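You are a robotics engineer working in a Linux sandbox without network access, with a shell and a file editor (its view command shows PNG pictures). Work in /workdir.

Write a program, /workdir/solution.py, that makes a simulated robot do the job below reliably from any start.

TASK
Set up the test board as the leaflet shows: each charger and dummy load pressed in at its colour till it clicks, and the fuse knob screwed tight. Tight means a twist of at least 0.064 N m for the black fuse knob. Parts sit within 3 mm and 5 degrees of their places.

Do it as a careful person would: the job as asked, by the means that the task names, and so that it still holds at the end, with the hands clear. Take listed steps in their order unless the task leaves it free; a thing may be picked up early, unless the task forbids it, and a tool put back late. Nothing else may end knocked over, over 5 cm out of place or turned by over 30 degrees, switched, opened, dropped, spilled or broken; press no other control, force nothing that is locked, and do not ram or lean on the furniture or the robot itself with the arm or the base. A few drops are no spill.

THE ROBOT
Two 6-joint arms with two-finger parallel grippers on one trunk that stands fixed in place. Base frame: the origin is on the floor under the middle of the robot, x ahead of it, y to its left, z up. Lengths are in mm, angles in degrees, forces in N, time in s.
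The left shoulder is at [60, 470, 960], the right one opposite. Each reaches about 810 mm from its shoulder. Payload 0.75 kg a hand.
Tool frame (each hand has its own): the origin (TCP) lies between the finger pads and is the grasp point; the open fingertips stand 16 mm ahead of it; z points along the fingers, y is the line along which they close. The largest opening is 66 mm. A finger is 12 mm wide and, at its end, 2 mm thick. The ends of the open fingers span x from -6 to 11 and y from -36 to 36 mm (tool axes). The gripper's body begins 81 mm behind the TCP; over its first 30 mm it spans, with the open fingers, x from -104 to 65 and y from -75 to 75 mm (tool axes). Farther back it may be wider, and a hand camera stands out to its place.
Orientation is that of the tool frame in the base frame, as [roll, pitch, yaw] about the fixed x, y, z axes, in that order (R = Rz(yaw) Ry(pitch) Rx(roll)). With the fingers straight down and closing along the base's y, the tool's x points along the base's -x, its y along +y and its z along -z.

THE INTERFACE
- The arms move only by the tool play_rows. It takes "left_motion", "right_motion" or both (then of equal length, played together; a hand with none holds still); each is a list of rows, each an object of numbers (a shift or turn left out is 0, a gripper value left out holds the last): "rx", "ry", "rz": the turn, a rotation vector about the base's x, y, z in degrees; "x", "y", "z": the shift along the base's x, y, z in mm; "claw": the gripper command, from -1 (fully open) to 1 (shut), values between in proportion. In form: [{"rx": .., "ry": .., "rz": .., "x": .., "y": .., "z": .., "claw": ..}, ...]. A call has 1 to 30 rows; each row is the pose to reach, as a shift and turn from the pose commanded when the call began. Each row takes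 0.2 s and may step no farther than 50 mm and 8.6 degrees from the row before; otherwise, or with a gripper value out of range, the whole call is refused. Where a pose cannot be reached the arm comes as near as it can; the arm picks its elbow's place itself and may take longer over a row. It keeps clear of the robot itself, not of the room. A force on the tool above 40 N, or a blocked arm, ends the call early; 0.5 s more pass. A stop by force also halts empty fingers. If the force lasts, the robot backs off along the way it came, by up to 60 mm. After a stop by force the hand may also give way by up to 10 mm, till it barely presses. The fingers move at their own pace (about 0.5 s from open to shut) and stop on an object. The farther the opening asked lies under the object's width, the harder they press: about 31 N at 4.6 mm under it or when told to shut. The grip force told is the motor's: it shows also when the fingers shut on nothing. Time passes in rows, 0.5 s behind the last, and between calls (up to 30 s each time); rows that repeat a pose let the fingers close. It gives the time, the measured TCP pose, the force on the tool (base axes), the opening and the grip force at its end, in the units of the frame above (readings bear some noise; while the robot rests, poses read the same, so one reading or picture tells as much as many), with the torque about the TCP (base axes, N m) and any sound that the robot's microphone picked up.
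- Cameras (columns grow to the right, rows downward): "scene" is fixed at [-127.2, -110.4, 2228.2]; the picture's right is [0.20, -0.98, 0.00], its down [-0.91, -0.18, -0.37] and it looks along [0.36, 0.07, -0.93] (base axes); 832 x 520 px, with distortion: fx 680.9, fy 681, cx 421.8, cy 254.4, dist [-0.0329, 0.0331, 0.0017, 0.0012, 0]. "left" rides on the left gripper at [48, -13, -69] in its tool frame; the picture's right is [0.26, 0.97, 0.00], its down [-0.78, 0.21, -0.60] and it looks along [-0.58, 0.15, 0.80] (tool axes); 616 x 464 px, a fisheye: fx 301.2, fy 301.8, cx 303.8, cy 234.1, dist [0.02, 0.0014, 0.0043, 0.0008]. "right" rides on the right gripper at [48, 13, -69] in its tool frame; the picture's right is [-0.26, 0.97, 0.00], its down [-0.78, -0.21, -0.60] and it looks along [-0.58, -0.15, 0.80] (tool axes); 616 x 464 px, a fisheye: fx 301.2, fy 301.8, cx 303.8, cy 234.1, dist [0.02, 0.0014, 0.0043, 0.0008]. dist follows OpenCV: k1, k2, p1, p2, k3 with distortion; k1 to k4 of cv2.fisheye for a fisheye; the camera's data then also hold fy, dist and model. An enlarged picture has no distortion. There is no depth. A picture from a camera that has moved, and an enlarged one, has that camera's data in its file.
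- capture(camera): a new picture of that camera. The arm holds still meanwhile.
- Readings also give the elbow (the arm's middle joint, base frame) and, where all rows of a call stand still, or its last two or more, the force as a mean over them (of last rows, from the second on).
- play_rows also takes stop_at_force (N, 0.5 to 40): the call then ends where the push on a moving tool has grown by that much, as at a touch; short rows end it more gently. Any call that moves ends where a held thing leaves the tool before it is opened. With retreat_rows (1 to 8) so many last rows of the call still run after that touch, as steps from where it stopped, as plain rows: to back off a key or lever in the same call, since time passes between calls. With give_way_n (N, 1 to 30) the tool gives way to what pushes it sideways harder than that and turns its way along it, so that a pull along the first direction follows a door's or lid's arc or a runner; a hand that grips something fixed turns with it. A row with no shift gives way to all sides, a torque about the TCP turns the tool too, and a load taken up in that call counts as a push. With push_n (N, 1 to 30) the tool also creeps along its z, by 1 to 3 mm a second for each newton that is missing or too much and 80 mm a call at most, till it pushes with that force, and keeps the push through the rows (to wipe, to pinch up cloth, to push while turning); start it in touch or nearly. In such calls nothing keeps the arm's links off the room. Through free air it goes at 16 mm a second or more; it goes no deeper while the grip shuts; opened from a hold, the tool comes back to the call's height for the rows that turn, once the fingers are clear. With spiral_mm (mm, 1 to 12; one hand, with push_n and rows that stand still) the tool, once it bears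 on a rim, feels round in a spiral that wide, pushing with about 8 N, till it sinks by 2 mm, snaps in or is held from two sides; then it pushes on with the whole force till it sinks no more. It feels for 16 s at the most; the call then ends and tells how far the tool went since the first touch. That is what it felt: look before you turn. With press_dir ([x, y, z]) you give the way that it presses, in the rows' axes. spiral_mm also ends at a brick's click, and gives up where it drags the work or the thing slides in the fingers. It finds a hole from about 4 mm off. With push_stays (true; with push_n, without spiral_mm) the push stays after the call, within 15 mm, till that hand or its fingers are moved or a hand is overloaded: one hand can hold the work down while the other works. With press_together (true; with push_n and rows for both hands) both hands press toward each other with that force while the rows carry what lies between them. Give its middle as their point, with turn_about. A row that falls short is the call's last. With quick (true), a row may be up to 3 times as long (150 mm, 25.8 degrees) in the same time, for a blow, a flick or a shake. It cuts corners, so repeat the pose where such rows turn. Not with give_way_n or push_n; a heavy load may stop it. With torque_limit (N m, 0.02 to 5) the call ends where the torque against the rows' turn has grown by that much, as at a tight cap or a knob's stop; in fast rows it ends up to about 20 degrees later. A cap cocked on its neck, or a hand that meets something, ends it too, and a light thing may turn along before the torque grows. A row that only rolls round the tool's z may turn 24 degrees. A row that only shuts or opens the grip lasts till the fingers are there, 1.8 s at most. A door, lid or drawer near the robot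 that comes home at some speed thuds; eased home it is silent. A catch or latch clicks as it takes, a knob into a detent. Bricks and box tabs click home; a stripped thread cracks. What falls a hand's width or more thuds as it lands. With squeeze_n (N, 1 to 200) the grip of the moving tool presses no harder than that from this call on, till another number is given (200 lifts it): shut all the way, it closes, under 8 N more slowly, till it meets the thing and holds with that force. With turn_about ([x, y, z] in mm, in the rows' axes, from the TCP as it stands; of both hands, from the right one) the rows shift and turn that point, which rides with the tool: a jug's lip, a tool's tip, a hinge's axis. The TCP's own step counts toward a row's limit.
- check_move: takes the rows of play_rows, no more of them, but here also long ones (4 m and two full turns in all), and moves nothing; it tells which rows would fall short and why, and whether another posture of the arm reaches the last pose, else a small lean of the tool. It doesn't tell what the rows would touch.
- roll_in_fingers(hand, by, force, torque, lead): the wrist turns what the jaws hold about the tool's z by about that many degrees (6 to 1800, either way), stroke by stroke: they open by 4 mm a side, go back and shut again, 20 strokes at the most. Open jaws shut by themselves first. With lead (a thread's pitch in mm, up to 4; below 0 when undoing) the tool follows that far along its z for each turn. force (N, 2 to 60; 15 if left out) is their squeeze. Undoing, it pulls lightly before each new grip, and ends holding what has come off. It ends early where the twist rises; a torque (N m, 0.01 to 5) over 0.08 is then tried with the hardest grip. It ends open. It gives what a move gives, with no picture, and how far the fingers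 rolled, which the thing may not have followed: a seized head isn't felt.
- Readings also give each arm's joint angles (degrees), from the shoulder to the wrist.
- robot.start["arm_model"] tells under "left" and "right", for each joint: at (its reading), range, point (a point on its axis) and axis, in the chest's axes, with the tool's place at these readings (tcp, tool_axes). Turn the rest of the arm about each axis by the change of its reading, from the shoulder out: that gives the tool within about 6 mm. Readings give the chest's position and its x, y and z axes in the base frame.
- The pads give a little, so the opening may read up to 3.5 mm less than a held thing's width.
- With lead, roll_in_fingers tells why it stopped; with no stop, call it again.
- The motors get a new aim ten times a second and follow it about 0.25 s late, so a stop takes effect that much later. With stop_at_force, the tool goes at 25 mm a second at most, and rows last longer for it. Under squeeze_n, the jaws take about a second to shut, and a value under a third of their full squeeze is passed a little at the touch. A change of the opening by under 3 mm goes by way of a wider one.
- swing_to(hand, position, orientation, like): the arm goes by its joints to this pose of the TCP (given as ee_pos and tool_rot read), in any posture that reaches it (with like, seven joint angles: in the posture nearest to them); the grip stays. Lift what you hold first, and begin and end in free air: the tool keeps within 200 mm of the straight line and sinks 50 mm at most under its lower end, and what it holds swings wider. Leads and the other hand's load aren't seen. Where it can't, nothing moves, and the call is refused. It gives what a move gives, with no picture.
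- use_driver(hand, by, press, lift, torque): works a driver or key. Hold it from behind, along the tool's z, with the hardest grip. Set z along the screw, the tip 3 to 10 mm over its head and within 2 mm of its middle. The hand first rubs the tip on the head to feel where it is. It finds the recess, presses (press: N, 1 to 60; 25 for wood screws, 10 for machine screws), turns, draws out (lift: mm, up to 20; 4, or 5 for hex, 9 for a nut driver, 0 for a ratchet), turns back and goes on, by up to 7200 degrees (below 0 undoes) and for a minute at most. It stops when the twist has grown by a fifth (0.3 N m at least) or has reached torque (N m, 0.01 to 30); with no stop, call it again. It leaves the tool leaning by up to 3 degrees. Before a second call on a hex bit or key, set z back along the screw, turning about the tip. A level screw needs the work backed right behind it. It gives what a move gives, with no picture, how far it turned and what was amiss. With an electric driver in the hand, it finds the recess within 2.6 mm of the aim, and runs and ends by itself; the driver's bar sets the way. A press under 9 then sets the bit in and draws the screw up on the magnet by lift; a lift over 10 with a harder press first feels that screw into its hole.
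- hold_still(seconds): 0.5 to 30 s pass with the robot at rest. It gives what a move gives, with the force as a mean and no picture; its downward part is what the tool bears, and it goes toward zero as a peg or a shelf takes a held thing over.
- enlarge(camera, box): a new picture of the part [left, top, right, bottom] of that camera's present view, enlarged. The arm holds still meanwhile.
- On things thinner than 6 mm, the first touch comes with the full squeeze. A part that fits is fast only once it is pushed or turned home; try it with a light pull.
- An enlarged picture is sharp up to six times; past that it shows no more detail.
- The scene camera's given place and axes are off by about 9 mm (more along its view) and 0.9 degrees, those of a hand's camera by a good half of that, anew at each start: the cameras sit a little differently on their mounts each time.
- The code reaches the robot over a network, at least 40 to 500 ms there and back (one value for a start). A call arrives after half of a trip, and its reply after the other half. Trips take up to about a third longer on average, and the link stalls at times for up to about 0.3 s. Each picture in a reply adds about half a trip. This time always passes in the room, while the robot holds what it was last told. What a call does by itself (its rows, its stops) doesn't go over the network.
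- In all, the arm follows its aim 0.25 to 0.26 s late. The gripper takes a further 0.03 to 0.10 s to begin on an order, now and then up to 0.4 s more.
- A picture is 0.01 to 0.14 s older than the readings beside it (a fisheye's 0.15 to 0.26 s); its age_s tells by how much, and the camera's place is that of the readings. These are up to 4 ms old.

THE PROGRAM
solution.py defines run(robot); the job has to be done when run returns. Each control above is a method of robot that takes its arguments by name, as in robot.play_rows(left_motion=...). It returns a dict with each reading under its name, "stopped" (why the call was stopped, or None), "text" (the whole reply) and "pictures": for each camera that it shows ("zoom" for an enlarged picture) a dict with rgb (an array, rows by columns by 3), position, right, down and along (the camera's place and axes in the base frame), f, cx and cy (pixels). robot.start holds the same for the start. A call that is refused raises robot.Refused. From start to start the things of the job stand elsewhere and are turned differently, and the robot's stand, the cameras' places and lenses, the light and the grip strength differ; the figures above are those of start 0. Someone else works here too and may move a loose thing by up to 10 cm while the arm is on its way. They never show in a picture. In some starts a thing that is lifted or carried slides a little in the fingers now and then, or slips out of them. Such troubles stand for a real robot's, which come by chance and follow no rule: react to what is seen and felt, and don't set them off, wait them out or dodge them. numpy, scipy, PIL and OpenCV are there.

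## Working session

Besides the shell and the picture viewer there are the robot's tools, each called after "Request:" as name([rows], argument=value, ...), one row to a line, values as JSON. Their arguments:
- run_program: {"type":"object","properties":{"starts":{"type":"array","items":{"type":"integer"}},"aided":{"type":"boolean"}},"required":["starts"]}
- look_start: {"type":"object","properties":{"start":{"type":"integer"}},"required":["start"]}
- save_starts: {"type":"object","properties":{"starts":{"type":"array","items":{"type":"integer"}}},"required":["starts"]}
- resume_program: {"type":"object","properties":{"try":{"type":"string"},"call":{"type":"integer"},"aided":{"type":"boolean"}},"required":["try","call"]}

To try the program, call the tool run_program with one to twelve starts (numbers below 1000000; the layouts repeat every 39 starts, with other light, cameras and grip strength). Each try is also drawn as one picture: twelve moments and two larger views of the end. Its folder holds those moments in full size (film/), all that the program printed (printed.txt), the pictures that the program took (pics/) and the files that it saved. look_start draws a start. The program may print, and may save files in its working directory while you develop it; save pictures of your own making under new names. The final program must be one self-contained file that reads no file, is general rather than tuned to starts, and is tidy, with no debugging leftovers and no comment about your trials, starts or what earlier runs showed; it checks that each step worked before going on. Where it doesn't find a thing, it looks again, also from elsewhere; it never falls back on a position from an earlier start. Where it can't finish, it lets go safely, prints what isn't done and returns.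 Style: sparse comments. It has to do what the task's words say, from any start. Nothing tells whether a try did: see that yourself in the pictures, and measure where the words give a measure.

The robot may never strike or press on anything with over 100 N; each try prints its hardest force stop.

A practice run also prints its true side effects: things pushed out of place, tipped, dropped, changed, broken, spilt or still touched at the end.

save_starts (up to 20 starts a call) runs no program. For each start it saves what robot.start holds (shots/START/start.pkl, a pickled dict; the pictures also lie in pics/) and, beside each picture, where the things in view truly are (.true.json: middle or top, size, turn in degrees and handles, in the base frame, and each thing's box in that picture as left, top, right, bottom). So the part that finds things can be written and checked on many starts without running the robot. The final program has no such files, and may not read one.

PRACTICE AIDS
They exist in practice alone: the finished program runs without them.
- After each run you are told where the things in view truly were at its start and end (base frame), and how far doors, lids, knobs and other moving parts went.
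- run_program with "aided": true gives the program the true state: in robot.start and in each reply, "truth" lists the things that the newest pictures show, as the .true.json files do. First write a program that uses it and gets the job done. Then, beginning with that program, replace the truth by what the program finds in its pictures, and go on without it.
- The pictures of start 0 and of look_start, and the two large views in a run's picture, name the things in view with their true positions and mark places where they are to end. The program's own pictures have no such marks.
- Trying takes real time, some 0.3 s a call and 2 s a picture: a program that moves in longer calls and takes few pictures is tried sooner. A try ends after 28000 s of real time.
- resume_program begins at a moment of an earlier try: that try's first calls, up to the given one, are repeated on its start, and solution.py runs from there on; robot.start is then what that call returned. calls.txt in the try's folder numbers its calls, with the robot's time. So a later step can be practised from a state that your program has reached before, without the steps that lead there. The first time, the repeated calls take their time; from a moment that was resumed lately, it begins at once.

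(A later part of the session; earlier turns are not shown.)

```bash
cd /workdir/dev; cat src/j_job.py | head -420
```

```text
# ---------------------------------------------------------------- the job

PATIENCE = 8                    # failures allowed for each part
MOST_TOWS = 8
THREAD = 4.0                    # how far the knob sinks as it is screwed in
FULL_TURN = 720                 # the degrees that this takes at least
TIGHT = 0.08                    # N m, with a margin over the 0.064 asked for
KNOB_SQUEEZE = 12               # so light that the fingers slip on the knob once it is well tight
FINGERTIP = np.array([5.0, 0, 16.5])


class Job(Surveyor):
    def __init__(self, robot):
        super().__init__(robot)
        self.tows, self.placed_for, self.current = 0, None, None
        self.screwed, self.tight = 0, False

    # The board

    def haul(self, arm, handle, route):
        """Draws the gripped board along a route, leading the soft joints by as much force as it proves to need."""
        bench = self.bench
        hold, extra, stride, clicks = inv(bench.board) @ arm.tool, -Z * 3, 10, arm.clicks
        for _ in range(len(route) // 2 + 8):
            here = apply(bench.board, handle)
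            length = min(stride, norm(route[-1] - here))
            if length < 6:
                return
            ahead = route[norm(route - here).argmin():]
            way = unit(next((point for point in ahead[1:] if norm(point - here) > stride), route[-1]) - here)
            boards = towed(bench.board, handle, here + np.linspace(0, length, int(length / 5) + 2)[:, None] * way)
            path, commands = arm.joints(boards @ hold), []
            for q, board in zip(path, boards):
                strain = arm.strain(towing_force(board, handle, way) + extra, apply(board @ hold, PAD), q)
                commands.append(q + strain + arm.lead(q, np.clip(10 * unit(path[-1] - path[0]) + strain / 2, -1, 1)))
            ramp = np.linspace(arm.command, commands[0], int(np.abs(commands[0] - arm.command).max() / 1.5) + 2)[1:]
            stopped, pad = arm.play(list(ramp) + commands[1:] + commands[-1:]), apply(arm.tool, PAD)
            miss = (apply(boards[-1] @ hold, PAD) - pad) * (1, 1, 0)
            bench.set_board(towed(bench.board, handle, here + way * length - miss))
            trace('haul', place_of(bench.board), miss, extra, arm.command - arm.q, arm.width)
            if stopped or arm.clicks < clicks or not 31 < arm.width < 40:
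                return
            give = arm.jacobian(arm.q, pad)[:2] @ np.array([arm.strain(axis, pad) for axis in (X, Y)]).T
            extra[:2] = np.clip(extra[:2] + 0.7 * np.linalg.solve(give + 0.5 * np.eye(2), miss[:2]), -10, 10)
            stride = 40 if miss @ way < 0.6 * length else 10

    def place_board(self, parts):
        """Tows the board by a mounted charger, if need be, to where the arms can do the work on these parts."""
        while self.tows < MOST_TOWS and any(part.colour in HANDLES for part in self.bench.mounted()):
            tow = Placing(self.bench, self.arms, parts).search(self.random)
            if tow is None:
                return
            arm, tool, width = tow.arm, self.bench.board @ tow.hold, 2 * CHARGER.half[0]
            trace('tow', tow.cost, tow.part.name, arm.side, len(tow.route), tow.route[0], tow.route[-1], tow.hold[2, 2])
            self.tows += 1
            try:
                self.travel(arm, arm.joints(shifted(tool, Z * 70)), width + GAPS[1] + 2)
                self.take(arm, tow.part, tool, width + GAPS[1] + 2, width)
                try:
                    self.haul(arm, SOCKETS[tow.part.colour], tow.route)
                    arm.relax()
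                    self.press(arm, apply(arm.tool, PAD), 22, arm.clicks + self.unlatched())
                finally:
                    arm.let_go(width + GAPS[1] + 2)
            except Trouble as trouble:
                print("Towing failed:", trouble)
                self.recover()
            trace('expected', place_of(self.bench.board))
            self.find_board()
            trace('found', place_of(self.bench.board))

    # Taking and laying down

    def take(self, arm, part, tool, opening, width):
        """Lowers the fingers from above a tool pose and closes them on the part."""
        above = shifted(tool, Z * 32)
        arm.move(shifted(tool, Z * max(arm.tool[2, 3] - tool[2, 3] - 4, 44)), width=opening)
        arm.move(above, 10)
        arm.settle(above, within=(1.2, 3))
        arm.move(shifted(tool, Z * 2), 6)
        miss = arm.settle(tool, tries=5)
        if miss > 2.8:
            raise Trouble("the fingers did not get down around the " + part.name)
        arm.grip(0)
        trace('gripped', part.name, arm.side, miss, arm.width, width, arm.q)
        if not -4.5 < arm.width - width < 3.5:
            arm.grip(opening)
            raise Trouble("the fingers did not close on the " + part.name)

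    def fetch(self, part, plan):
        """Looks from above the grasp and takes the part; returns the plan used, or None if the part has been moved."""
        bench, arm, grasps = self.bench, plan.arm, GRASPS[part.kind]
        back = plan.tool[:3, 2] * (-1, -1, 0)
        shifts = np.array([Z * rise + back * away for rise in (50, 70, 95, 125) for away in (0, 35, 70, 110)])
        looks = np.array([shifted(plan.tool, shift) for shift in shifts])
        clear = (Relief(bench.heights(), (4,), 6).room(looks, hand_points(OPEN)) > 0) & (arm.slack(looks) > 0)
        merit = arm.sight(looks, apply(part.T, shell(part.kind.low - 6, part.kind.high + 6, 8))) + 2 * clear - norm(shifts) / 600
        self.travel(arm, arm.joints(looks[merit.argmax()]), OPEN)
        before = part.T
        bench.refine(arm.look(apply(part.T, corners(part.kind.low + part.kind.tip - 22, part.kind.high + 22))), part)
        trace('refined', part.name, part.sure, gap(before, part.T))
        if not part.sure:
            raise Trouble("the " + part.name + " is no longer where it was")
        planned, plan = plan, Planner(bench, [arm], part, plan.tool).best(arm, plan.onward, plan.stopover)
        if plan.merit == -np.inf or np.any(np.array(gap(plan.tool, planned.tool)) > (20, 30)):
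            return None
        bench.misses.setdefault((part, arm), np.zeros(len(grasps.lean)))[plan.grasp] += 1
        part.sure, part.leads = False, [part.T]
        self.take(arm, part, plan.tool, plan.opening, grasps.width[plan.grasp])
        trace('plan', grasps.lean[plan.grasp], plan.merit, plan.stopover is not None)
        astray = inv(arm.tool) @ plan.tool
        astray = turned(pose((apply(astray, PAD) - PAD) * (1, 0, 1)), rotvec(astray[:3, :3]) * Y, PAD)
        arm.part, arm.held, arm.span, part.held = part, astray @ grasps.held[plan.grasp], grasps.width[plan.grasp], True
        arm.lift()
        return plan

    def check_grip(self, arm):
        if arm.width < arm.span - 6:
            raise Trouble("the " + arm.part.name + " has slipped out")

    def look_at_held(self, arm, more):
        """Finds how the part sits between the fingers, in a picture that also shows some more points."""
        part = arm.part
        view = arm.look(np.vstack([apply(arm.tool @ arm.held, corners(part.kind.low + part.kind.tip - 6, part.kind.high + 6)), more]))
        self.check_grip(arm)
        fit = fit_held(view, part, arm.tool, arm.held)
        trace('held', part.name, fit.share, fit.count, (inv(arm.tool) @ fit.T - arm.held)[:3, 3], rotvec((inv(arm.tool) @ fit.T)[:3, :3] @ arm.held[:3, :3].T))
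        if fit.share > 0.45:
            arm.held = inv(arm.tool) @ fit.T
        for piece in (part.kind.body, part.kind.stem_box):
            view.hide(apply(arm.tool @ arm.held, piece), 5)
        return view

    def release(self, arm, opening):
        part, arm.part = arm.part, None
        part.T = arm.tool @ arm.held
        part.held, part.leads = False, [part.T]
        arm.let_go(opening)

    def lay_down(self, arm, stopover=None):
        part = arm.part
        planner = Planner(self.bench, [], part)
        choices = [[stopover]] * (stopover is not None) + [list(planner.stopovers(self.random, 80, up)) for up in (False, True)]
        target = next(filter(None, (planner.target(arm, poses) for poses in choices)), None)
        if target is None:
            raise Trouble("there is no place to lay down the " + part.name)
        rest, opening = target
        tool = rest @ inv(arm.held)
        self.travel(arm, arm.joints(shifted(tool, Z * 45)))
        self.look_at_held(arm, rest[None, :3, 3])
        tool = (planner.target(arm, [rest]) or (tool @ arm.held,))[0] @ inv(arm.held)
        lowest = min(apply(tool @ arm.held, part.kind.hull)[:, 2].min(), apply(tool, hand_points(arm.span))[:, 2].min())
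        arm.move(shifted(tool, Z * (TABLE + 10 - lowest)), 10)
        arm.move(shifted(tool, Z * (TABLE + 0.5 - lowest)), 4)
        self.release(arm, opening)
        self.bench.misses = {key: misses for key, misses in self.bench.misses.items() if key[0] is not part}

    # Mounting

    def find_seat(self, view, part):
        """Where the part's seat is, as seen in a close view."""
        bench = self.bench
        base = next((other for other in bench.parts if other.kind is CHARGER and other.colour == part.colour), None)
        for other in bench.mounted():
            if other is not base:
                view.hide(apply(other.T, other.kind.body), 8)
        if part.kind is LOAD:
            guesses = base.T, align(view, base, [base.T], 8)[0][1]
            fit = max((fit_part(view, base, T, False, sigma=(4, 4, 0.8, 0.5, 0.5, 1)) for T in guesses), key=Fit.merit)
            board = fit.T @ inv(base.T) @ bench.board
        else:
            fit = max((fit_board(view, bench.board, rough, sigma=(4, 4, 0.8, 0.4, 0.4, 0.6)) for rough in (False, True)), key=Fit.merit)
            board = fit.T
        trace('seat', fit.share, fit.count, (board @ part.seat - bench.board @ part.seat)[:3, 3], rotvec(board[:3, :3] @ bench.board[:3, :3].T))
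        if fit.share < 0.55 or fit.count < 25 or gap(board @ part.seat, bench.board @ part.seat)[0] > 9:
            self.find_board()
            raise Trouble("the seat of the " + part.name + " was not where it should be")
        return board @ part.seat

    def unlatched(self):
        """How many mounted plugs have come loose: each one clicks as it takes and pops as it gives way."""
        return sum(part.kind is not KNOB for part in self.bench.mounted()) - sum(arm.clicks for arm in self.arms)

    def press(self, arm, point, most, clicks):
        """Presses down ever harder till the arm has heard so many clicks in all; tells whether it has."""
        base = arm.command.copy()
        for force in range(4, most + 1, 3):
            if arm.clicks >= clicks or arm.play([base + arm.strain(-Z * force, point)] * 3):
                break
        trace('pressed', force, arm.clicks >= clicks)
        return arm.clicks >= clicks

    def vantage(self, arm, entry, seat):
        """A tool pose over the entry from which the held part doesn't hide its seat."""
        marks = apply(seat, rectangle((0, 0, 0), (18, 12), 0, 6)[:, :3])
        shifts = np.array([self.bench.board[:3, 1] * aside + Z * rise for rise in (25, 45) for aside in (0, -20, 20, -40, 40)])
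        tools = np.array([shifted(entry, shift) for shift in shifts])
        clear = (Relief(self.bench.heights(), (4,), 5).room(tools, arm.outline(arm.width)) > 0) & (arm.slack(tools) > 0)
        return tools[np.argmax(np.minimum(arm.sight(tools, marks, arm.width), 0.7) - norm(shifts) / 130 + 2 * clear)]

    def insert(self, arm):
        """Puts the held part into its seat, or lays it down if it can't get there as it is held."""
        part, kind = arm.part, arm.part.kind
        planner, seat, looked = Planner(self.bench, [], part), self.bench.board @ part.seat, None
        for _ in range(3):
            target = planner.target(arm, [seat])
            if target is None:
                return self.lay_down(arm)
            seat, opening = target
            entry = shifted(seat, Z * kind.stem) @ inv(arm.held)
            if looked is not None and np.all(np.array(gap(entry, looked)) < (12, 9)):
                break
            self.travel(arm, arm.joints(self.vantage(arm, entry, seat)))
            seat, looked = self.find_seat(self.look_at_held(arm, apply(seat, corners((-45, -45, 0), (45, 45, 0)))), part), entry
        else:
            raise Trouble("the " + part.name + " keeps shifting between the fingers")

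        def tip():
            return apply(inv(seat) @ arm.tool @ arm.held, kind.tip)

        # The tip enters by a turn of the shoulder alone, so that no other joint's friction can spoil the aim.
        sweep = arm.jacobian(arm.q, seat[:3, 3])[:3, 1]
        glide = sweep / sweep[2]
        clicks = arm.clicks
        hover = shifted(entry, glide * 3.5 + self.random.normal(0, 0.25 * min(part.failures, 3), 3) * (1, 1, 0))
        above = shifted(hover, Z * 18)
        arm.go(np.vstack([arm.straight(above, 12), arm.straight(shifted(hover, Z * 2), 5, above)]))
        miss = arm.settle(hover, apply(arm.held, kind.tip), (0.5, 1.5), 1.3, 12, glide)
        trace('hover', miss, tip(), arm.q)
        arm.go([arm.q + np.eye(6)[1] * (tip()[2] + 3) / -sweep[2] * share for share in (0.3, 0.6, 1)], learn=False)
        trace('in', tip())
        depth = kind.stem - THREAD * (kind is KNOB)
        for goal in (8, depth) if depth > 8 else (depth,):
            arm.go(arm.straight(shifted(arm.tool, -Z * (tip()[2] + goal)), 3), learn=False)
            trace('down', goal, tip())
            if goal == 8 and tip()[2] > -3:
                raise Trouble("the " + part.name + " did not find its hole")
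        clicked = self.press(arm, seat[:3, 3], 4 if kind is KNOB else 25, clicks + 1)
        home = tip()[2] < 2.5 - depth if kind is KNOB else clicked
        trace('home', home, tip())
        self.check_grip(arm)
        if not home:
            raise Trouble("the " + part.name + " did not go home")
        part.done = part.sure = part.sunk = True
        try:
            self.release(arm, opening)
        finally:
            part.T = self.bench.board @ part.seat

    def press_home(self, part):
        """Presses on the top of a mounted part that may have come loose."""
        top, relief = apply(part.T, Z * part.kind.height), Relief(self.bench.heights([part]), above=4)
        tools = np.array([pose(top - R @ FINGERTIP, R) for R in itertools.starmap(
            tool_axes, itertools.product(range(0, 360, 20), range(0, 50, 8), (0, 180)))])
        merits = np.array([rate(arm, tools, np.array(-8), relief)[0] + 6 * -tools[:, 2, 2] for arm in self.arms])
        if merits.max() == -np.inf:
            raise Trouble("the " + part.name + " is out of reach")
        arm, tool = self.arms[merits.max(1).argmax()], tools[merits.max(0).argmax()]
        tool = shifted(tool, Z * (top[2] - apply(tool, hand_points(0))[:, 2].min()))
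        self.travel(arm, arm.joints(shifted(tool, Z * 40)), 0)
        arm.move(shifted(tool, Z * 8), 8)
        arm.settle(shifted(tool, Z * 6), FINGERTIP)
        arm.move(tool, 3, learn=False)
        self.press(arm, top, 19, arm.clicks + self.unlatched())
        arm.move(shifted(tool, Z * 50), 10, learn=False)

    def tighten(self, knob):
        """Screws the knob in by strokes of the wrist alone, till the fingers slip on it."""
        turns = np.arange(42, -43, -6)
        tools = self.bench.board @ screwing_tools(turns)
        options = []
        for arm in self.arms:
            runs = ndimage.label((arm.slack(tools) > 1.5) & (arm.slack(pose(Z * 50) @ tools) > 0))[0]
            options += [(min(np.sum(runs == k), 10), arm.slack(tools[runs == k]).mean(), arm, runs == k) for k in range(1, runs.max() + 1)]
        count, _, arm, chosen = max(options + [(0, 0, None, None)], key=lambda option: option[:2])
        if count < 4:
            self.placed_for = None
            raise Trouble("the knob is out of reach")
        tool, stroke = tools[chosen][0], np.ptp(turns[chosen])
        self.travel(arm, arm.joints(shifted(tools[chosen][chosen.sum() // 2], Z * 55)), OPEN)
        view = arm.look(apply(knob.T, corners((-40, -40, 0), (40, 40, 18))))
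        for other in self.bench.mounted():
            if other is not knob:
                view.hide(apply(other.T, other.kind.body), 8)
        fit = max((fit_part(view, knob, shifted(knob.T, Z * rise), False, sigma=(2, 2, 2, 1, 1, 1)) for rise in (0, THREAD)), key=Fit.merit)
        trace('knob', fit.share, fit.count, (fit.T - knob.T)[:3, 3], stroke, arm.side)
        if fit.share < 0.4 or norm((fit.T - knob.T)[:2, 3]) > 5:
            self.find_board()
            raise Trouble("the knob was not seen in its holder")
        tool = shifted(tool, (fit.T - knob.T)[:3, 3] * (1, 1, 0))
        arm.move(shifted(tool, Z * 50), width=38)
        arm.move(shifted(tool, Z * 24), 8)
        arm.settle(shifted(tool, Z * 22), Z * 10, (1, 3))
        arm.move(shifted(tool, Z), 6)
        if arm.settle(tool, Z * 10, (0.7, 1.5), 1.2) > 3:
            raise Trouble("the fingers did not get down around the knob")
        base, roll, twists = arm.command.copy(), np.eye(6)[5], []
        arm.play([base + roll * 15] * 2)
        idle = arm.torque @ arm.tool[:3, 2]
        try:
            for _ in range(700 // stroke + 18):
                turn = stroke if self.screwed + stroke < 0.95 * FULL_TURN else min(stroke, 30)
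                start = base + roll * (stroke - turn) / 2
                steps = [(arm.command, 36), (start, 36), (start, 36), (start, 0), (start, 0)] + [(start + roll * turn, 0)] * 2
                if arm.play(*zip(*steps), squeeze_n=KNOB_SQUEEZE) or arm.width < 14:
                    break
                self.screwed += turn
                twists.append(idle - arm.torque @ arm.tool[:3, 2])
                trace('stroke', self.screwed, arm.width, idle, twists[-1], (arm.command - arm.q)[5], arm.tool[:3, 3] - tool[:3, 3])
                self.tight = self.screwed > FULL_TURN and len(twists) > 2 and np.median(twists[-3:]) > TIGHT and twists[-1] > TIGHT
                if self.tight:
                    break
        finally:
            arm.grip(38, squeeze_n=200)
        arm.lift()
        if not self.tight:
            raise Trouble("the knob did not get tight")

    # The order of the work

    def check_mounted(self):
        """Looks whether the mounted parts are still in their seats; any that is missed twice is to be mounted again."""
        bench = self.bench
        self.find_board()
        for parts in ([part for part in bench.mounted() if (part.seat[0, 3] > 0) == end] for end in (False, True)):
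            for _ in range(3):
                if parts:
                    points = np.vstack([apply(part.T, corners(part.kind.low - 15, part.kind.high + 15)) for part in parts])
                    view = self.overlook(self.nearest(points.mean(0)), points, (220, 330), 950)
                    parts = [part for part in parts if not bench.shows(view, part)]
            for part in parts:
                trace('MISSED', part.name)

    def secure(self):
        """Presses the plugs home again, beginning with those nearest to the hand that was last at work."""
        hand = max(self.arms, key=lambda arm: norm(arm.q - PARKED)).tool[:3, 3]
        self.check_mounted()
        tops = {part.colour: part for part in self.bench.mounted() if part.kind is not KNOB}
        for part in sorted(tops.values(), key=lambda part: norm(part.T[:3, 3] - hand)):
            if self.unlatched() > 0:
                self.press_home(part)
        self.arms[0].clicks += self.unlatched()

    def recover(self):
        """Brings the hands up into free air after something went wrong."""
        for arm in self.arms:
            part = arm.part
            if part is not None:
                arm.grip(None)
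                part.T = arm.tool @ arm.held
                if arm.width < arm.span - 6:
                    arm.part, part.held, part.sure, part.leads = None, False, False, []
            if arm.tool[2, 3] < 900:
                start = arm.tool
                for rise in (12, 30, 55):
                    arm.follow(arm.straight(shifted(start, Z * rise), 8), learn=False)

    def advance(self, parts):
        """Takes the next step with one of the parts."""
        bench = self.bench
        for arm in self.arms:
            if arm.part is not None:
                self.current = arm.part
                return self.insert(arm) if arm.part.failures % 4 < 3 else self.lay_down(arm)
        waiting = [part for part in bench.parts if not part.done and part.failures < PATIENCE]
        for self.current in sorted(waiting, key=lambda part: 0 if part.T is None else -part.T[1, 3]):
            self.find(self.current)
        self.current = max(parts, key=lambda part: -part.failures)
        stage = parts[0].kind, [part for part in bench.parts[:5] if part.done and part.colour in HANDLES]
        if self.placed_for != stage:
            self.placed_for = stage
            self.place_board(waiting)
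        planners = [Planner(bench, self.arms, part) for part in parts]
        plans = [planner.direct() for planner in planners]
        if max(plan.merit for plan in plans) < 3:
            plans = [max(plan, planner.indirect(self.random), key=lambda p: p.merit - 16 * (p.stopover is not None))
                     for plan, planner in zip(plans, planners)]
        plan, self.current = max(zip(plans, parts), key=lambda pair: pair[0].merit - 3 * pair[1].failures + HANDLES.get(pair[1].colour, 0) * (pair[1].kind is CHARGER))
        if plan.merit == -np.inf:
            self.placed_for, bench.clutter, bench.ground = None, max(bench.clutter - 35, 35), None
            raise Trouble("there is no way to mount the " + self.current.name)
        plan = self.fetch(self.current, plan)
        if plan is None:
            self.current.failures += 0.3
        elif plan.stopover is None:
            self.insert(plan.arm)
        else:
            self.current.failures += 0.5
            self.lay_down(plan.arm, plan.stopover)

    def pending(self):
        """The parts of the leaflet's earliest step that isn't finished."""
        parts = self.bench.parts
        ready = [part for part in parts if not part.done and part.failures < PATIENCE and
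                 (part.kind is not LOAD or parts[COLOURS.index(part.colour)].done)]
        return [part for part in ready if part.kind is ready[0].kind]

    def work(self):
        knob, prepared, checked, setbacks = self.bench.parts[-1], False, False, 0
        for _ in range(150):
            self.current = None
            try:
                if not prepared:
                    self.prepare()
                    prepared = True
                elif self.unlatched() > 0 and not any(arm.part for arm in self.arms):
                    self.secure()
                elif self.pending():
                    self.advance(self.pending())
                elif knob.done and not self.tight and knob.failures < PATIENCE:
                    self.current = knob
                    if self.placed_for is None:
                        self.place_board([])
                    self.tighten(knob)
                elif not checked:
                    self.check_mounted()
                    checked = True
                else:
                    return
```

```bash
cd /workdir/dev; sed -n 420,460p src/j_job.py; cat src/d_board.py src/e_parts.py
```

```text
                    return
            except Trouble as trouble:
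                print("Trying again:", trouble)
                if self.current is not None:
                    self.current.failures += 1
                elif (setbacks := setbacks + 1) > PATIENCE:
                    return
                self.recover()

    def finish(self):
        """Lays down what is still held, takes the hands away and tells how the job stands."""
        for arm in sorted(self.arms, key=lambda arm: arm.part is None):
            for _ in range(3):
                try:
                    if arm.part is not None:
                        self.lay_down(arm)
                    if norm(arm.q - PARKED) > 8:
                        self.park(arm)
                except Trouble:
                    self.recover()
        undone = ["the " + part.name + " is not mounted" for part in self.bench.parts if not part.done]
        undone += ["the knob is not tight"] * (not self.tight)
        print("Not done: " + ", ".join(undone) if undone else "The board is set up.")


def run(robot):
    job = Job(robot)
    try:
        job.work()
    finally:
        job.finish()

# ---------------------------------------------------------------- colours

def tints(rgb):
    """Warmth, coolness and lightness as logarithms, so that shade changes only the last."""
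    logs = np.log(rgb + 3.0)
    return np.stack([logs[..., 0] - logs[..., 1], logs[..., 2] - logs[..., 1], logs[..., 1]], -1)


def guess_white(rgb):
    """How white would look in a picture, judged from the wood of the bench."""
    t = tints(rgb.reshape(-1, 3))
    wood = t[(t[:, 0] > 0.15) & (t[:, 0] < 0.6) & (t[:, 1] < -0.7) & (t[:, 2] > 3.3)]
    warm, _, light = np.median(wood, 0) if len(wood) > 1500 else (0.3, 0, 4.4)
    return np.array([warm - 0.45, 0.12, light + 0.55])


def colour_maps(rgb, white):
    """Masks of the materials on the bench."""
    warm, cool, light = np.moveaxis(tints(rgb) - (guess_white(rgb) if white is None else white), -1, 0)
    neutral = (np.abs(warm) < 0.3) & (cool > -0.16) & (cool < 0.35)
    return {"red": (warm > 0.8) & (cool > -0.6),
            "green": (warm < -0.12) & (cool < -0.25),
            "blue": (warm < 0.5) & (cool > np.where(warm < -0.25, 0.3, 0.4)),
            "yellow": (warm < 0.32) & (warm > -0.05) & (cool < -0.72),
            "white": neutral & (light > np.where(cool - warm < 0.16, -1.05, -0.4)),
            "grey": neutral & (cool - warm >= 0.16) & (light > -1.5) & (light <= -0.4),
            "black": (light < -1.15) & (np.abs(warm) < 0.35) & (cool > -0.4) & (cool < 0.4),
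            "bench": (warm >= 0.32) & (warm < 0.8) & (cool < -0.72),
            "block": (warm > 0.1) & (warm < 0.4) & (cool > -0.55) & (cool < -0.16) & (light > -1.3)}


class TopView:
    """A view laid flat on a level, as a grid over the base frame's x (rows) and y (columns)."""

    def __init__(self, view, z, low, high, cell):
        self.low, self.cell = np.array(low, float), cell
        x, y = np.meshgrid(*(np.arange(a, b, cell) for a, b in zip(low, high)), indexing="ij")
        self.points = np.stack([x, y, 0 * x + z], -1)
        pixels = view.project(self.points)
        self.seen = view.free(pixels) & ((self.points - view.eye) @ view.T[:3, 2] > 10)
        self.rgb = sample(view.image(0.6), pixels)
        self.maps = {name: m & self.seen for name, m in colour_maps(self.rgb, view.white).items()}

    def matches(self, paint, radius, yaws, keep):
        """The best places (x, y, yaw) for a flat pattern; paint(x, y) gives each material's weights."""
        n = int(radius / self.cell)
        x, y = np.meshgrid(*[np.arange(-n, n + 1) * self.cell] * 2, indexing="ij")
        scores = []
        for c, s in zip(np.cos(np.radians(yaws)), np.sin(np.radians(yaws))):
            pattern = paint(c * x + s * y, c * y - s * x)
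            scores.append(sum(cv2.filter2D(self.maps[name].astype(np.float32), -1, weights.astype(np.float32),
                                           borderType=cv2.BORDER_CONSTANT) for name, weights in pattern.items()))
        scores, found = np.array(scores), []
        for _ in range(keep):
            k, i, j = np.unravel_index(scores.argmax(), scores.shape)
            found.append((np.r_[self.points[i, j, :2], yaws[k]], scores[k, i, j]))
            m = int(25 / self.cell)
            scores[np.abs(wrap(yaws - yaws[k])) < 15, max(i - m, 0):i + m, max(j - m, 0):j + m] = -1
        return found


# ---------------------------------------------------------------- the board

BOARD_HALF, BOARD_TOP = np.array([189.8, 55.0]), TABLE + 45
SOCKETS = {colour: np.array([-150.0 + 60 * i, 10, 0]) for i, colour in enumerate(COLOURS)}
FUSE = np.array([153.0, 10, 0])
BOARD_BOX = corners((*-BOARD_HALF, -45), (*BOARD_HALF, 0))
BOARD_EDGES = np.vstack(
    [rectangle((0, 0, 0), BOARD_HALF, 3, 6), circle(FUSE - 0.1, 15.8, 30, -1) * (1, 1, 0, 1, 1, 1, 1, 1)]
    + [part for s in SOCKETS.values() for part in (
        rectangle(s - 0.11 * Y, (24.26, 20.3), 6, 3, 1), rectangle(s - 36.13 * Y, (24.49, 7.5), 2.5, 3),
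        circle(s - 9.5 * X, 3.15, 10, -1), circle(s + 9.5 * X, 3.15, 10, -1))])


def board_pose(place):
    place = np.asarray(place, float)
    T = np.zeros(place.shape[:-1] + (4, 4))
    T[..., :3, :3], T[..., :2, 3], T[..., 2:, 3] = spin(2, place[..., 2]), place[..., :2], (BOARD_TOP, 1)
    return T


def place_of(T):
    return np.r_[T[:2, 3], heading(T[:3, 0])]


def paint_board(x, y):
    pattern = {c: (np.abs(x - s[0]) < 24) & (np.abs(y + 26) < 7.5) for c, s in SOCKETS.items()}
    pattern["white"] = pattern["white"] | np.any([(np.abs(x - s[0]) < 24) & (np.abs(y - 10) < 20) for s in SOCKETS.values()], 0)
    pattern["grey"] = (np.abs(x) < BOARD_HALF[0]) & (np.abs(y) < BOARD_HALF[1]) & ~np.any(list(pattern.values()), 0)
    return {name: m / m.sum() * (0.25 if name in ("white", "grey") else 0.125) for name, m in pattern.items()}


def fit_board(view, T, rough=False, **options):
    reaches = (30, 20, 12, 8, 5, 3, 2, 2) if rough else (8, 5, 3, 2, 2)
    return fit_edges([view], lambda eye: BOARD_EDGES, T, reaches, **options)


def white_of(view, T):
    """How white looks in a view, taken from the plates of the sockets."""
    pixels = view.project(apply(T, np.vstack([rectangle(s, (21, 17), 3, 6)[:, :3] for s in SOCKETS.values()])))
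    return np.median(tints(sample(view.image(1.0), pixels[view.free(pixels)][None])[0]), 0)


def search_board(view, near=None, **options):
    """The best fit of the board anywhere on the bench, or around a place where it should be."""
    if near is None:
        top, yaws = TopView(view, BOARD_TOP, (100, -500), (950, 600), 4.0), np.arange(0, 360, 4.0)
    else:
        top, yaws = TopView(view, BOARD_TOP, near[:2] - 320, near[:2] + 320, 4.0), near[2] + np.arange(-42, 43, 3.0)
    fits = [fit_board(view, board_pose(place), True, **options) for place, _ in top.matches(paint_board, 200, yaws, 3)]
    return max(fits, key=Fit.merit)


def calibrate(arms, sightings, place):
    """Fits the arms' errors to sightings (view, board in the camera's frame); returns the board's place."""
    def misses(x):
        B, out = board_pose(place + x[:3]), [x[:3] / (20, 20, 1.2)]
        for arm, own in zip(arms, x[3:].reshape(-1, 14)):
            out.append(own / (2, 0.5, 0.5, 3, 3, 3, 5, 5, 5, 0.4, 0.4, 0.4, 0.6, 0.6))
            arm.offset, arm.mount = own[:6], pose(own[6:9], rot(own[9:12]))
            arm.stand = turned(np.eye(4), np.r_[own[12:], 0], shoulder(arm.side))
        for view, seen in sightings:
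            found = view.arm.tool_at(view.q) @ view.told @ view.arm.mount @ seen
            out.append(np.r_[(found[:3, 3] - B[:3, 3]) / 0.3, rotvec(found[:3, :3] @ B[:3, :3].T) / 0.1])
        return np.concatenate(out)
    best = least_squares(misses, np.zeros(3 + 14 * len(arms)), loss="soft_l1", f_scale=2.0).x
    misses(best)
    return place + best[:3]

# ---------------------------------------------------------------- the parts

OUTLINE, CREASE, STEM, PORT, FIN = range(5)


def with_sense(edges, eye, middle):
    """Marks on which side of each edge the middle of its solid lies."""
    edges[:, 6] = np.sign((np.cross(eye - edges[:, :3], edges[:, 3:6]) * (middle - edges[:, :3])).sum(1))
    return edges


def box_edges(eye, low, high, radius, step):
    """The edges of a rounded box that show from the eye."""
    middle, half = (np.array(high) + low) / 2, (np.array(high) - low) / 2
    found = [np.zeros((0, 8))]
    for k, a, b in itertools.product(range(3), (-1, 1), (-1, 1)):
        along, u, v = np.eye(3)[[k, k - 2, k - 1]] * [[1], [a], [b]]
        centre = middle + (u + v) * (half - radius)
        sight = eye - centre
        showing = [sight @ face > radius for face in (u, v)]
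        if any(showing):
            out = unit(u + v if all(showing) else u * (sight @ v) - v * (sight @ u))
            centre = centre + radius * out * np.sign(out @ (u + v))
            reach = along * (half[k] - radius - 0.5)
            found.append(line(centre - reach, centre + reach, step, 0, CREASE if all(showing) else OUTLINE))
    return with_sense(np.vstack(found), eye, middle)


def rod_edges(eye, foot, radius, length, step):
    """The two sides of an upright rod, and those parts of its rims that show from the eye."""
    side = unit(np.cross(Z, eye - foot))
    lean = min(radius / max(norm((eye - foot)[:2]), 1e-3), 1)
    found = [line(p + Z * 0.5, p + Z * (length - 0.5), step) for p in
             foot + radius * (np.outer((-1, 1), side) * np.sqrt(1 - lean ** 2) + np.cross(side, Z) * lean) if lean < 0.9]
    for end, facing in ((foot, eye[2] < foot[2]), (foot + Z * length, eye[2] > foot[2] + length)):
        rim = circle(end, radius, int(6.3 * radius / step))
        near = ((eye - rim[:, :3]) * (rim[:, :3] - end)).sum(1) > 0
        rim[:, 7] = np.where(near & facing, CREASE, OUTLINE)
        found.append(rim[facing | near])
    return with_sense(np.vstack(found), eye, foot + Z * length / 2)


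def behind_box(eye, points, low, high):
    rays = points - eye
    ends = (np.array([low, high])[:, None] - eye) / np.where(np.abs(rays) < 1e-9, 1e-9, rays)
    enter, leave = ends.min(0).max(1), ends.max(0).min(1)
    return (enter < leave) & (enter < 1) & (leave > 0)


class Kind:
    """The shape of a part. Its frame lies in the middle of the face that seats, with z up and x along the wider side."""

    def __init__(self, name, half, height, stem_half, stem):
        self.name, self.half, self.height, self.stem = name, np.array(half, float), height, stem
        self.low, self.high = np.r_[-self.half, 0], np.r_[self.half, height]
        self.middle, self.tip = Z * height / 2, -Z * stem
        self.body = corners(self.low, self.high)
        if name == "knob":
            self.body = np.vstack([circle(Z * z, half[0], 16)[:, :3] for z in (0, height)])
        self.areas = {"charger": (450, 6000), "load": (130, 1500), "knob": (250, 1400)}[name]
        self.stem_box = corners((-stem_half[0], -stem_half[1], -stem), (*stem_half, 0))
        self.hull = np.vstack([self.body, self.stem_box])
        self.shell = np.vstack([shell(self.low, self.high, 9), shell(*self.stem_box[[0, -1]], 9)])

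    def rests(self, level, holes, leaning):
        """The ways of resting on a level, each as (how likely it is, its poses)."""
        upright, lying = [0] if self.name == "knob" else range(0, 180, 15), range(0, 360, 15)
        ways = [(0, rot(X * 90), lying), (-0.04, rot(X * 180), upright), (0.04 if self.name == "knob" else -0.04, np.eye(3), upright)]
        ways += [(-0.01, rot(Y * 90), lying)] * (self.name != "knob") + [(-0.1, rot(X * tilt), lying) for tilt in (58, 74, 115) if leaning]
        ways = [(odds - 0.05 * holes, -(self.hull @ R[2]).min(), R, yaws) for odds, R, yaws in ways] + [(0.06, 0, np.eye(3), upright)] * holes
        return [(odds, [pose(Z * (level + rise), spin(2, yaw) @ R) for yaw in yaws]) for odds, rise, R, yaws in ways]

    def fins(self, eye):
        """The rims of a load's cooling fins, which are brighter than the gaps between them."""
        rims = np.vstack([rectangle(Z * (z + 0.7 * up), self.half, 1.5, 3.0, -up, FIN) for z in range(15, 32, 4) for up in (-1, 1)][1:])
        return rims[(unit(eye - rims[:, :3]) * np.cross(rims[:, 3:6], Z)).sum(1) > 0.3]

    def edges(self, eye, stem=True):
        if self.name == "knob":
            body = rod_edges(eye, Z * 0.3, 12.9, self.height - 0.6, 1.5)
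            extra = [rod_edges(eye, -8 * Z, 5, 8, 1.5), rod_edges(eye, self.tip, 2.5, self.stem - 8, 1.5)]
        elif self.name == "load":
            body = np.vstack([box_edges(eye, self.low, (*self.half, 12), 1.2, 1.0), box_edges(eye, (*-self.half, 34), self.high, 1.0, 1.0)])
            body = body[(body[:, 7] == OUTLINE) & ~behind_box(eye, body[:, :3], self.low + (0.5, 0.5, 13), self.high - 0.5)]
            body = np.vstack([body, self.fins(eye)])
            extra = [box_edges(eye, *self.stem_box[[0, -1]], 0.3, 1.2)]
        else:
            body = box_edges(eye, self.low, self.high, 0.3, 2.0)
            extra = [rod_edges(eye, X * x + self.tip, 2, self.stem, 1.8) for x in (-9.5, 9.5)]
            if eye[2] > self.height + 10:
                body = np.vstack([body, rectangle(Z * self.height, (6.6, 3.6), 2.5, 1.0, 0, PORT)])
        if not stem:
            return body
        extra = np.vstack(extra)
        extra[:, 7] = STEM
        return np.vstack([body, extra[~behind_box(eye, extra[:, :3], self.low - 0.3, self.high)]])


CHARGER = Kind("charger", (18, 12), 44.0, (11.5, 2), 19.0)
LOAD = Kind("load", (11, 7), 38.0, (4.15, 1.25), 6.5)
KNOB = Kind("knob", (13, 13), 18.0, (3.5, 3.5), 19.0)


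def painted(view, kind, T, origin, size, k):
    """The coloured surface of a part, drawn k times as large as in the view."""
    canvas = np.zeros((size, size), np.uint8)
    layers = [(kind.body, 1)]
    if kind is LOAD:
        layers = [(corners((*-kind.half, a), (*kind.half, b)), ink) for a, b, ink in ((0, 12, 1), (14, 34, 0), (34, 38, 1))]
        layers = layers if apply(inv(T), view.eye)[2] > 20 else layers[::-1]
    for points, ink in layers:
        cv2.fillConvexPoly(canvas, np.round((view.outline(apply(T, points)) - origin) * k * 8).astype(np.int32), ink, shift=3)
    return canvas


def align(view, part, guesses, span, level=True):
    """Slides each guessed pose over the patch of the part's colour; returns (score, pose), best first."""
    kind, found = part.kind, []
    anchor = apply(guesses[0], kind.middle)
    k, half = 1.3 / view.scale(anchor), int(1.3 * norm(kind.high - kind.middle)) + 10
    corner = view.project(anchor) - (half + int(1.3 * span)) / k
    evidence = (2 * view.material(part.colour).astype(np.float32) - 1) * (view.hidden == 0)
    window = cv2.warpAffine(cv2.GaussianBlur(evidence, (0, 0), max(0.5 / k, 0.3)), np.c_[k * np.eye(2), -k * corner],
                            (2 * (half + int(1.3 * span)),) * 2)
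    for T in guesses:
        middle = apply(T, kind.middle)
        inner = painted(view, kind, T, view.project(middle) - half / k, 2 * half, k)
        ring = cv2.dilate(inner, np.ones((9, 9), np.uint8)) - inner
        template = inner / max(inner.sum(), 1) * 0.6 - ring / max(ring.sum(), 1) * 0.4
        _, score, _, best = cv2.minMaxLoc(cv2.matchTemplate(window, template.astype(np.float32), cv2.TM_CCORR))
        ray = view.ray(corner + (np.array(best) + half) / k)
        normal = Z if level else ray
        found.append((score, shifted(T, view.eye + ray * ((middle - view.eye) @ normal) / (ray @ normal) - middle)))
    return sorted(found, key=lambda item: -item[0])


def fit_part(view, part, T, stem=True, **options):
    """Fits a part's outline to the patch of its colour, then all its edges to the picture."""
    def outline(eye):
        edges = part.kind.edges(eye, False)
        return edges[edges[:, 7] == OUTLINE]

    def everything(eye):
        edges = part.kind.edges(eye, stem)
        edges[:, 6] *= edges[:, 7] == FIN
        return edges
    options.setdefault("prior", T)
    reaches = [r for r in (26, 17, 11, 7) if r < 2.5 * view.scale(T[:3, 3])]
    snug = fit_edges([view.stencil(part.colour)], outline, T, reaches + [5], **options).T
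    return max(fit_edges([view], everything, snug, reaches[-2:] + [5, 3, 2, 2], **options),
               fit_edges([view], everything, T, reaches + [5, 3, 2, 2], **options), key=Fit.merit)


def fit_held(view, part, tool, held):
    """The pose of a part between the fingers: as it was taken, unless it has plainly slid or swung about their closing line."""
    view = view.unhidden()
    T, pad, y = tool @ held, apply(tool, PAD), tool[:3, 1]
    options = dict(axes=tool[:3, :3], prior=T)
    still = fit_part(view, part, T, sigma=(1, 0.7, 1, 0.5, 0.8, 0.5), **options)
    if still.share > 0.74 and gap(still.T, T)[1] < 3:
        return still
    ranked = align(view, part, [shifted(turned(T, y * swing, pad), tool[:3, 2] * slide)
                                for swing in (0, -8, 8, -16, 16, -26, 26) for slide in (0, -4, 4)], 10, False)
    moved = max((fit_part(view, part, guess, sigma=(6, 1.5, 6, 2, 12, 2), **options)
                 for guess in [still.T] + [guess for _, guess in ranked[:4]]), key=Fit.merit)
    return moved if moved.share > still.share + 0.06 and moved.merit() > 1.1 * still.merit() else still


def recognise(view, part, pixel, levels):
    """The best (score, fit) for a part that shows around a pixel and rests on one of the levels."""
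    kind, ways = part.kind, []
    close = view.scale(view.on_level(pixel, TABLE)) > 1.6
    for level, holes in levels:
        for odds, guesses in kind.rests(level, holes, close):
            middles = [apply(T, kind.middle) for T in guesses]
            spot = view.on_level(pixel, middles[0][2])
            score, T = align(view, part, [shifted(T, spot - m) for T, m in zip(guesses, middles)], 16)[0]
            ways.append((score + odds, odds, T, abs(T[2, 3] - level) < 1))
    ways.sort(key=lambda way: -way[0])
    found = [(0, None)]
    for score, odds, T, sunk in ways[:5 if close else 1]:
        if score > max(ways[0][0] - 0.22, 0.3):
            sigma = (10, 10, 0.7, 1, 1, 15) if np.abs(T[2, :3]).max() > 0.99 else (10, 10, 4, 6, 6, 15)
            for twin in [T] + [turned(T, Z * 180, apply(T, kind.middle))] * int(abs(T[2, 2]) < 0.1):
                fit = fit_part(view, part, twin, not sunk, sigma=sigma)
                fit.sunk = sunk
                found.append((fit.share + align(view, part, [fit.T], 2)[0][0] + odds, fit))
    return max(found, key=lambda item: item[0])


class Part:
    """A thing to be mounted; T is where it was last seen, and seat where it belongs on the board."""

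    def __init__(self, kind, colour):
        self.kind, self.colour, self.name = kind, colour, colour + " " + kind.name
        self.seat = pose(FUSE if kind is KNOB else SOCKETS[colour] + Z * CHARGER.height * (kind is LOAD))
        self.T, self.leads, self.failures = None, [], 0
        self.sure = self.sunk = self.held = self.done = False
```

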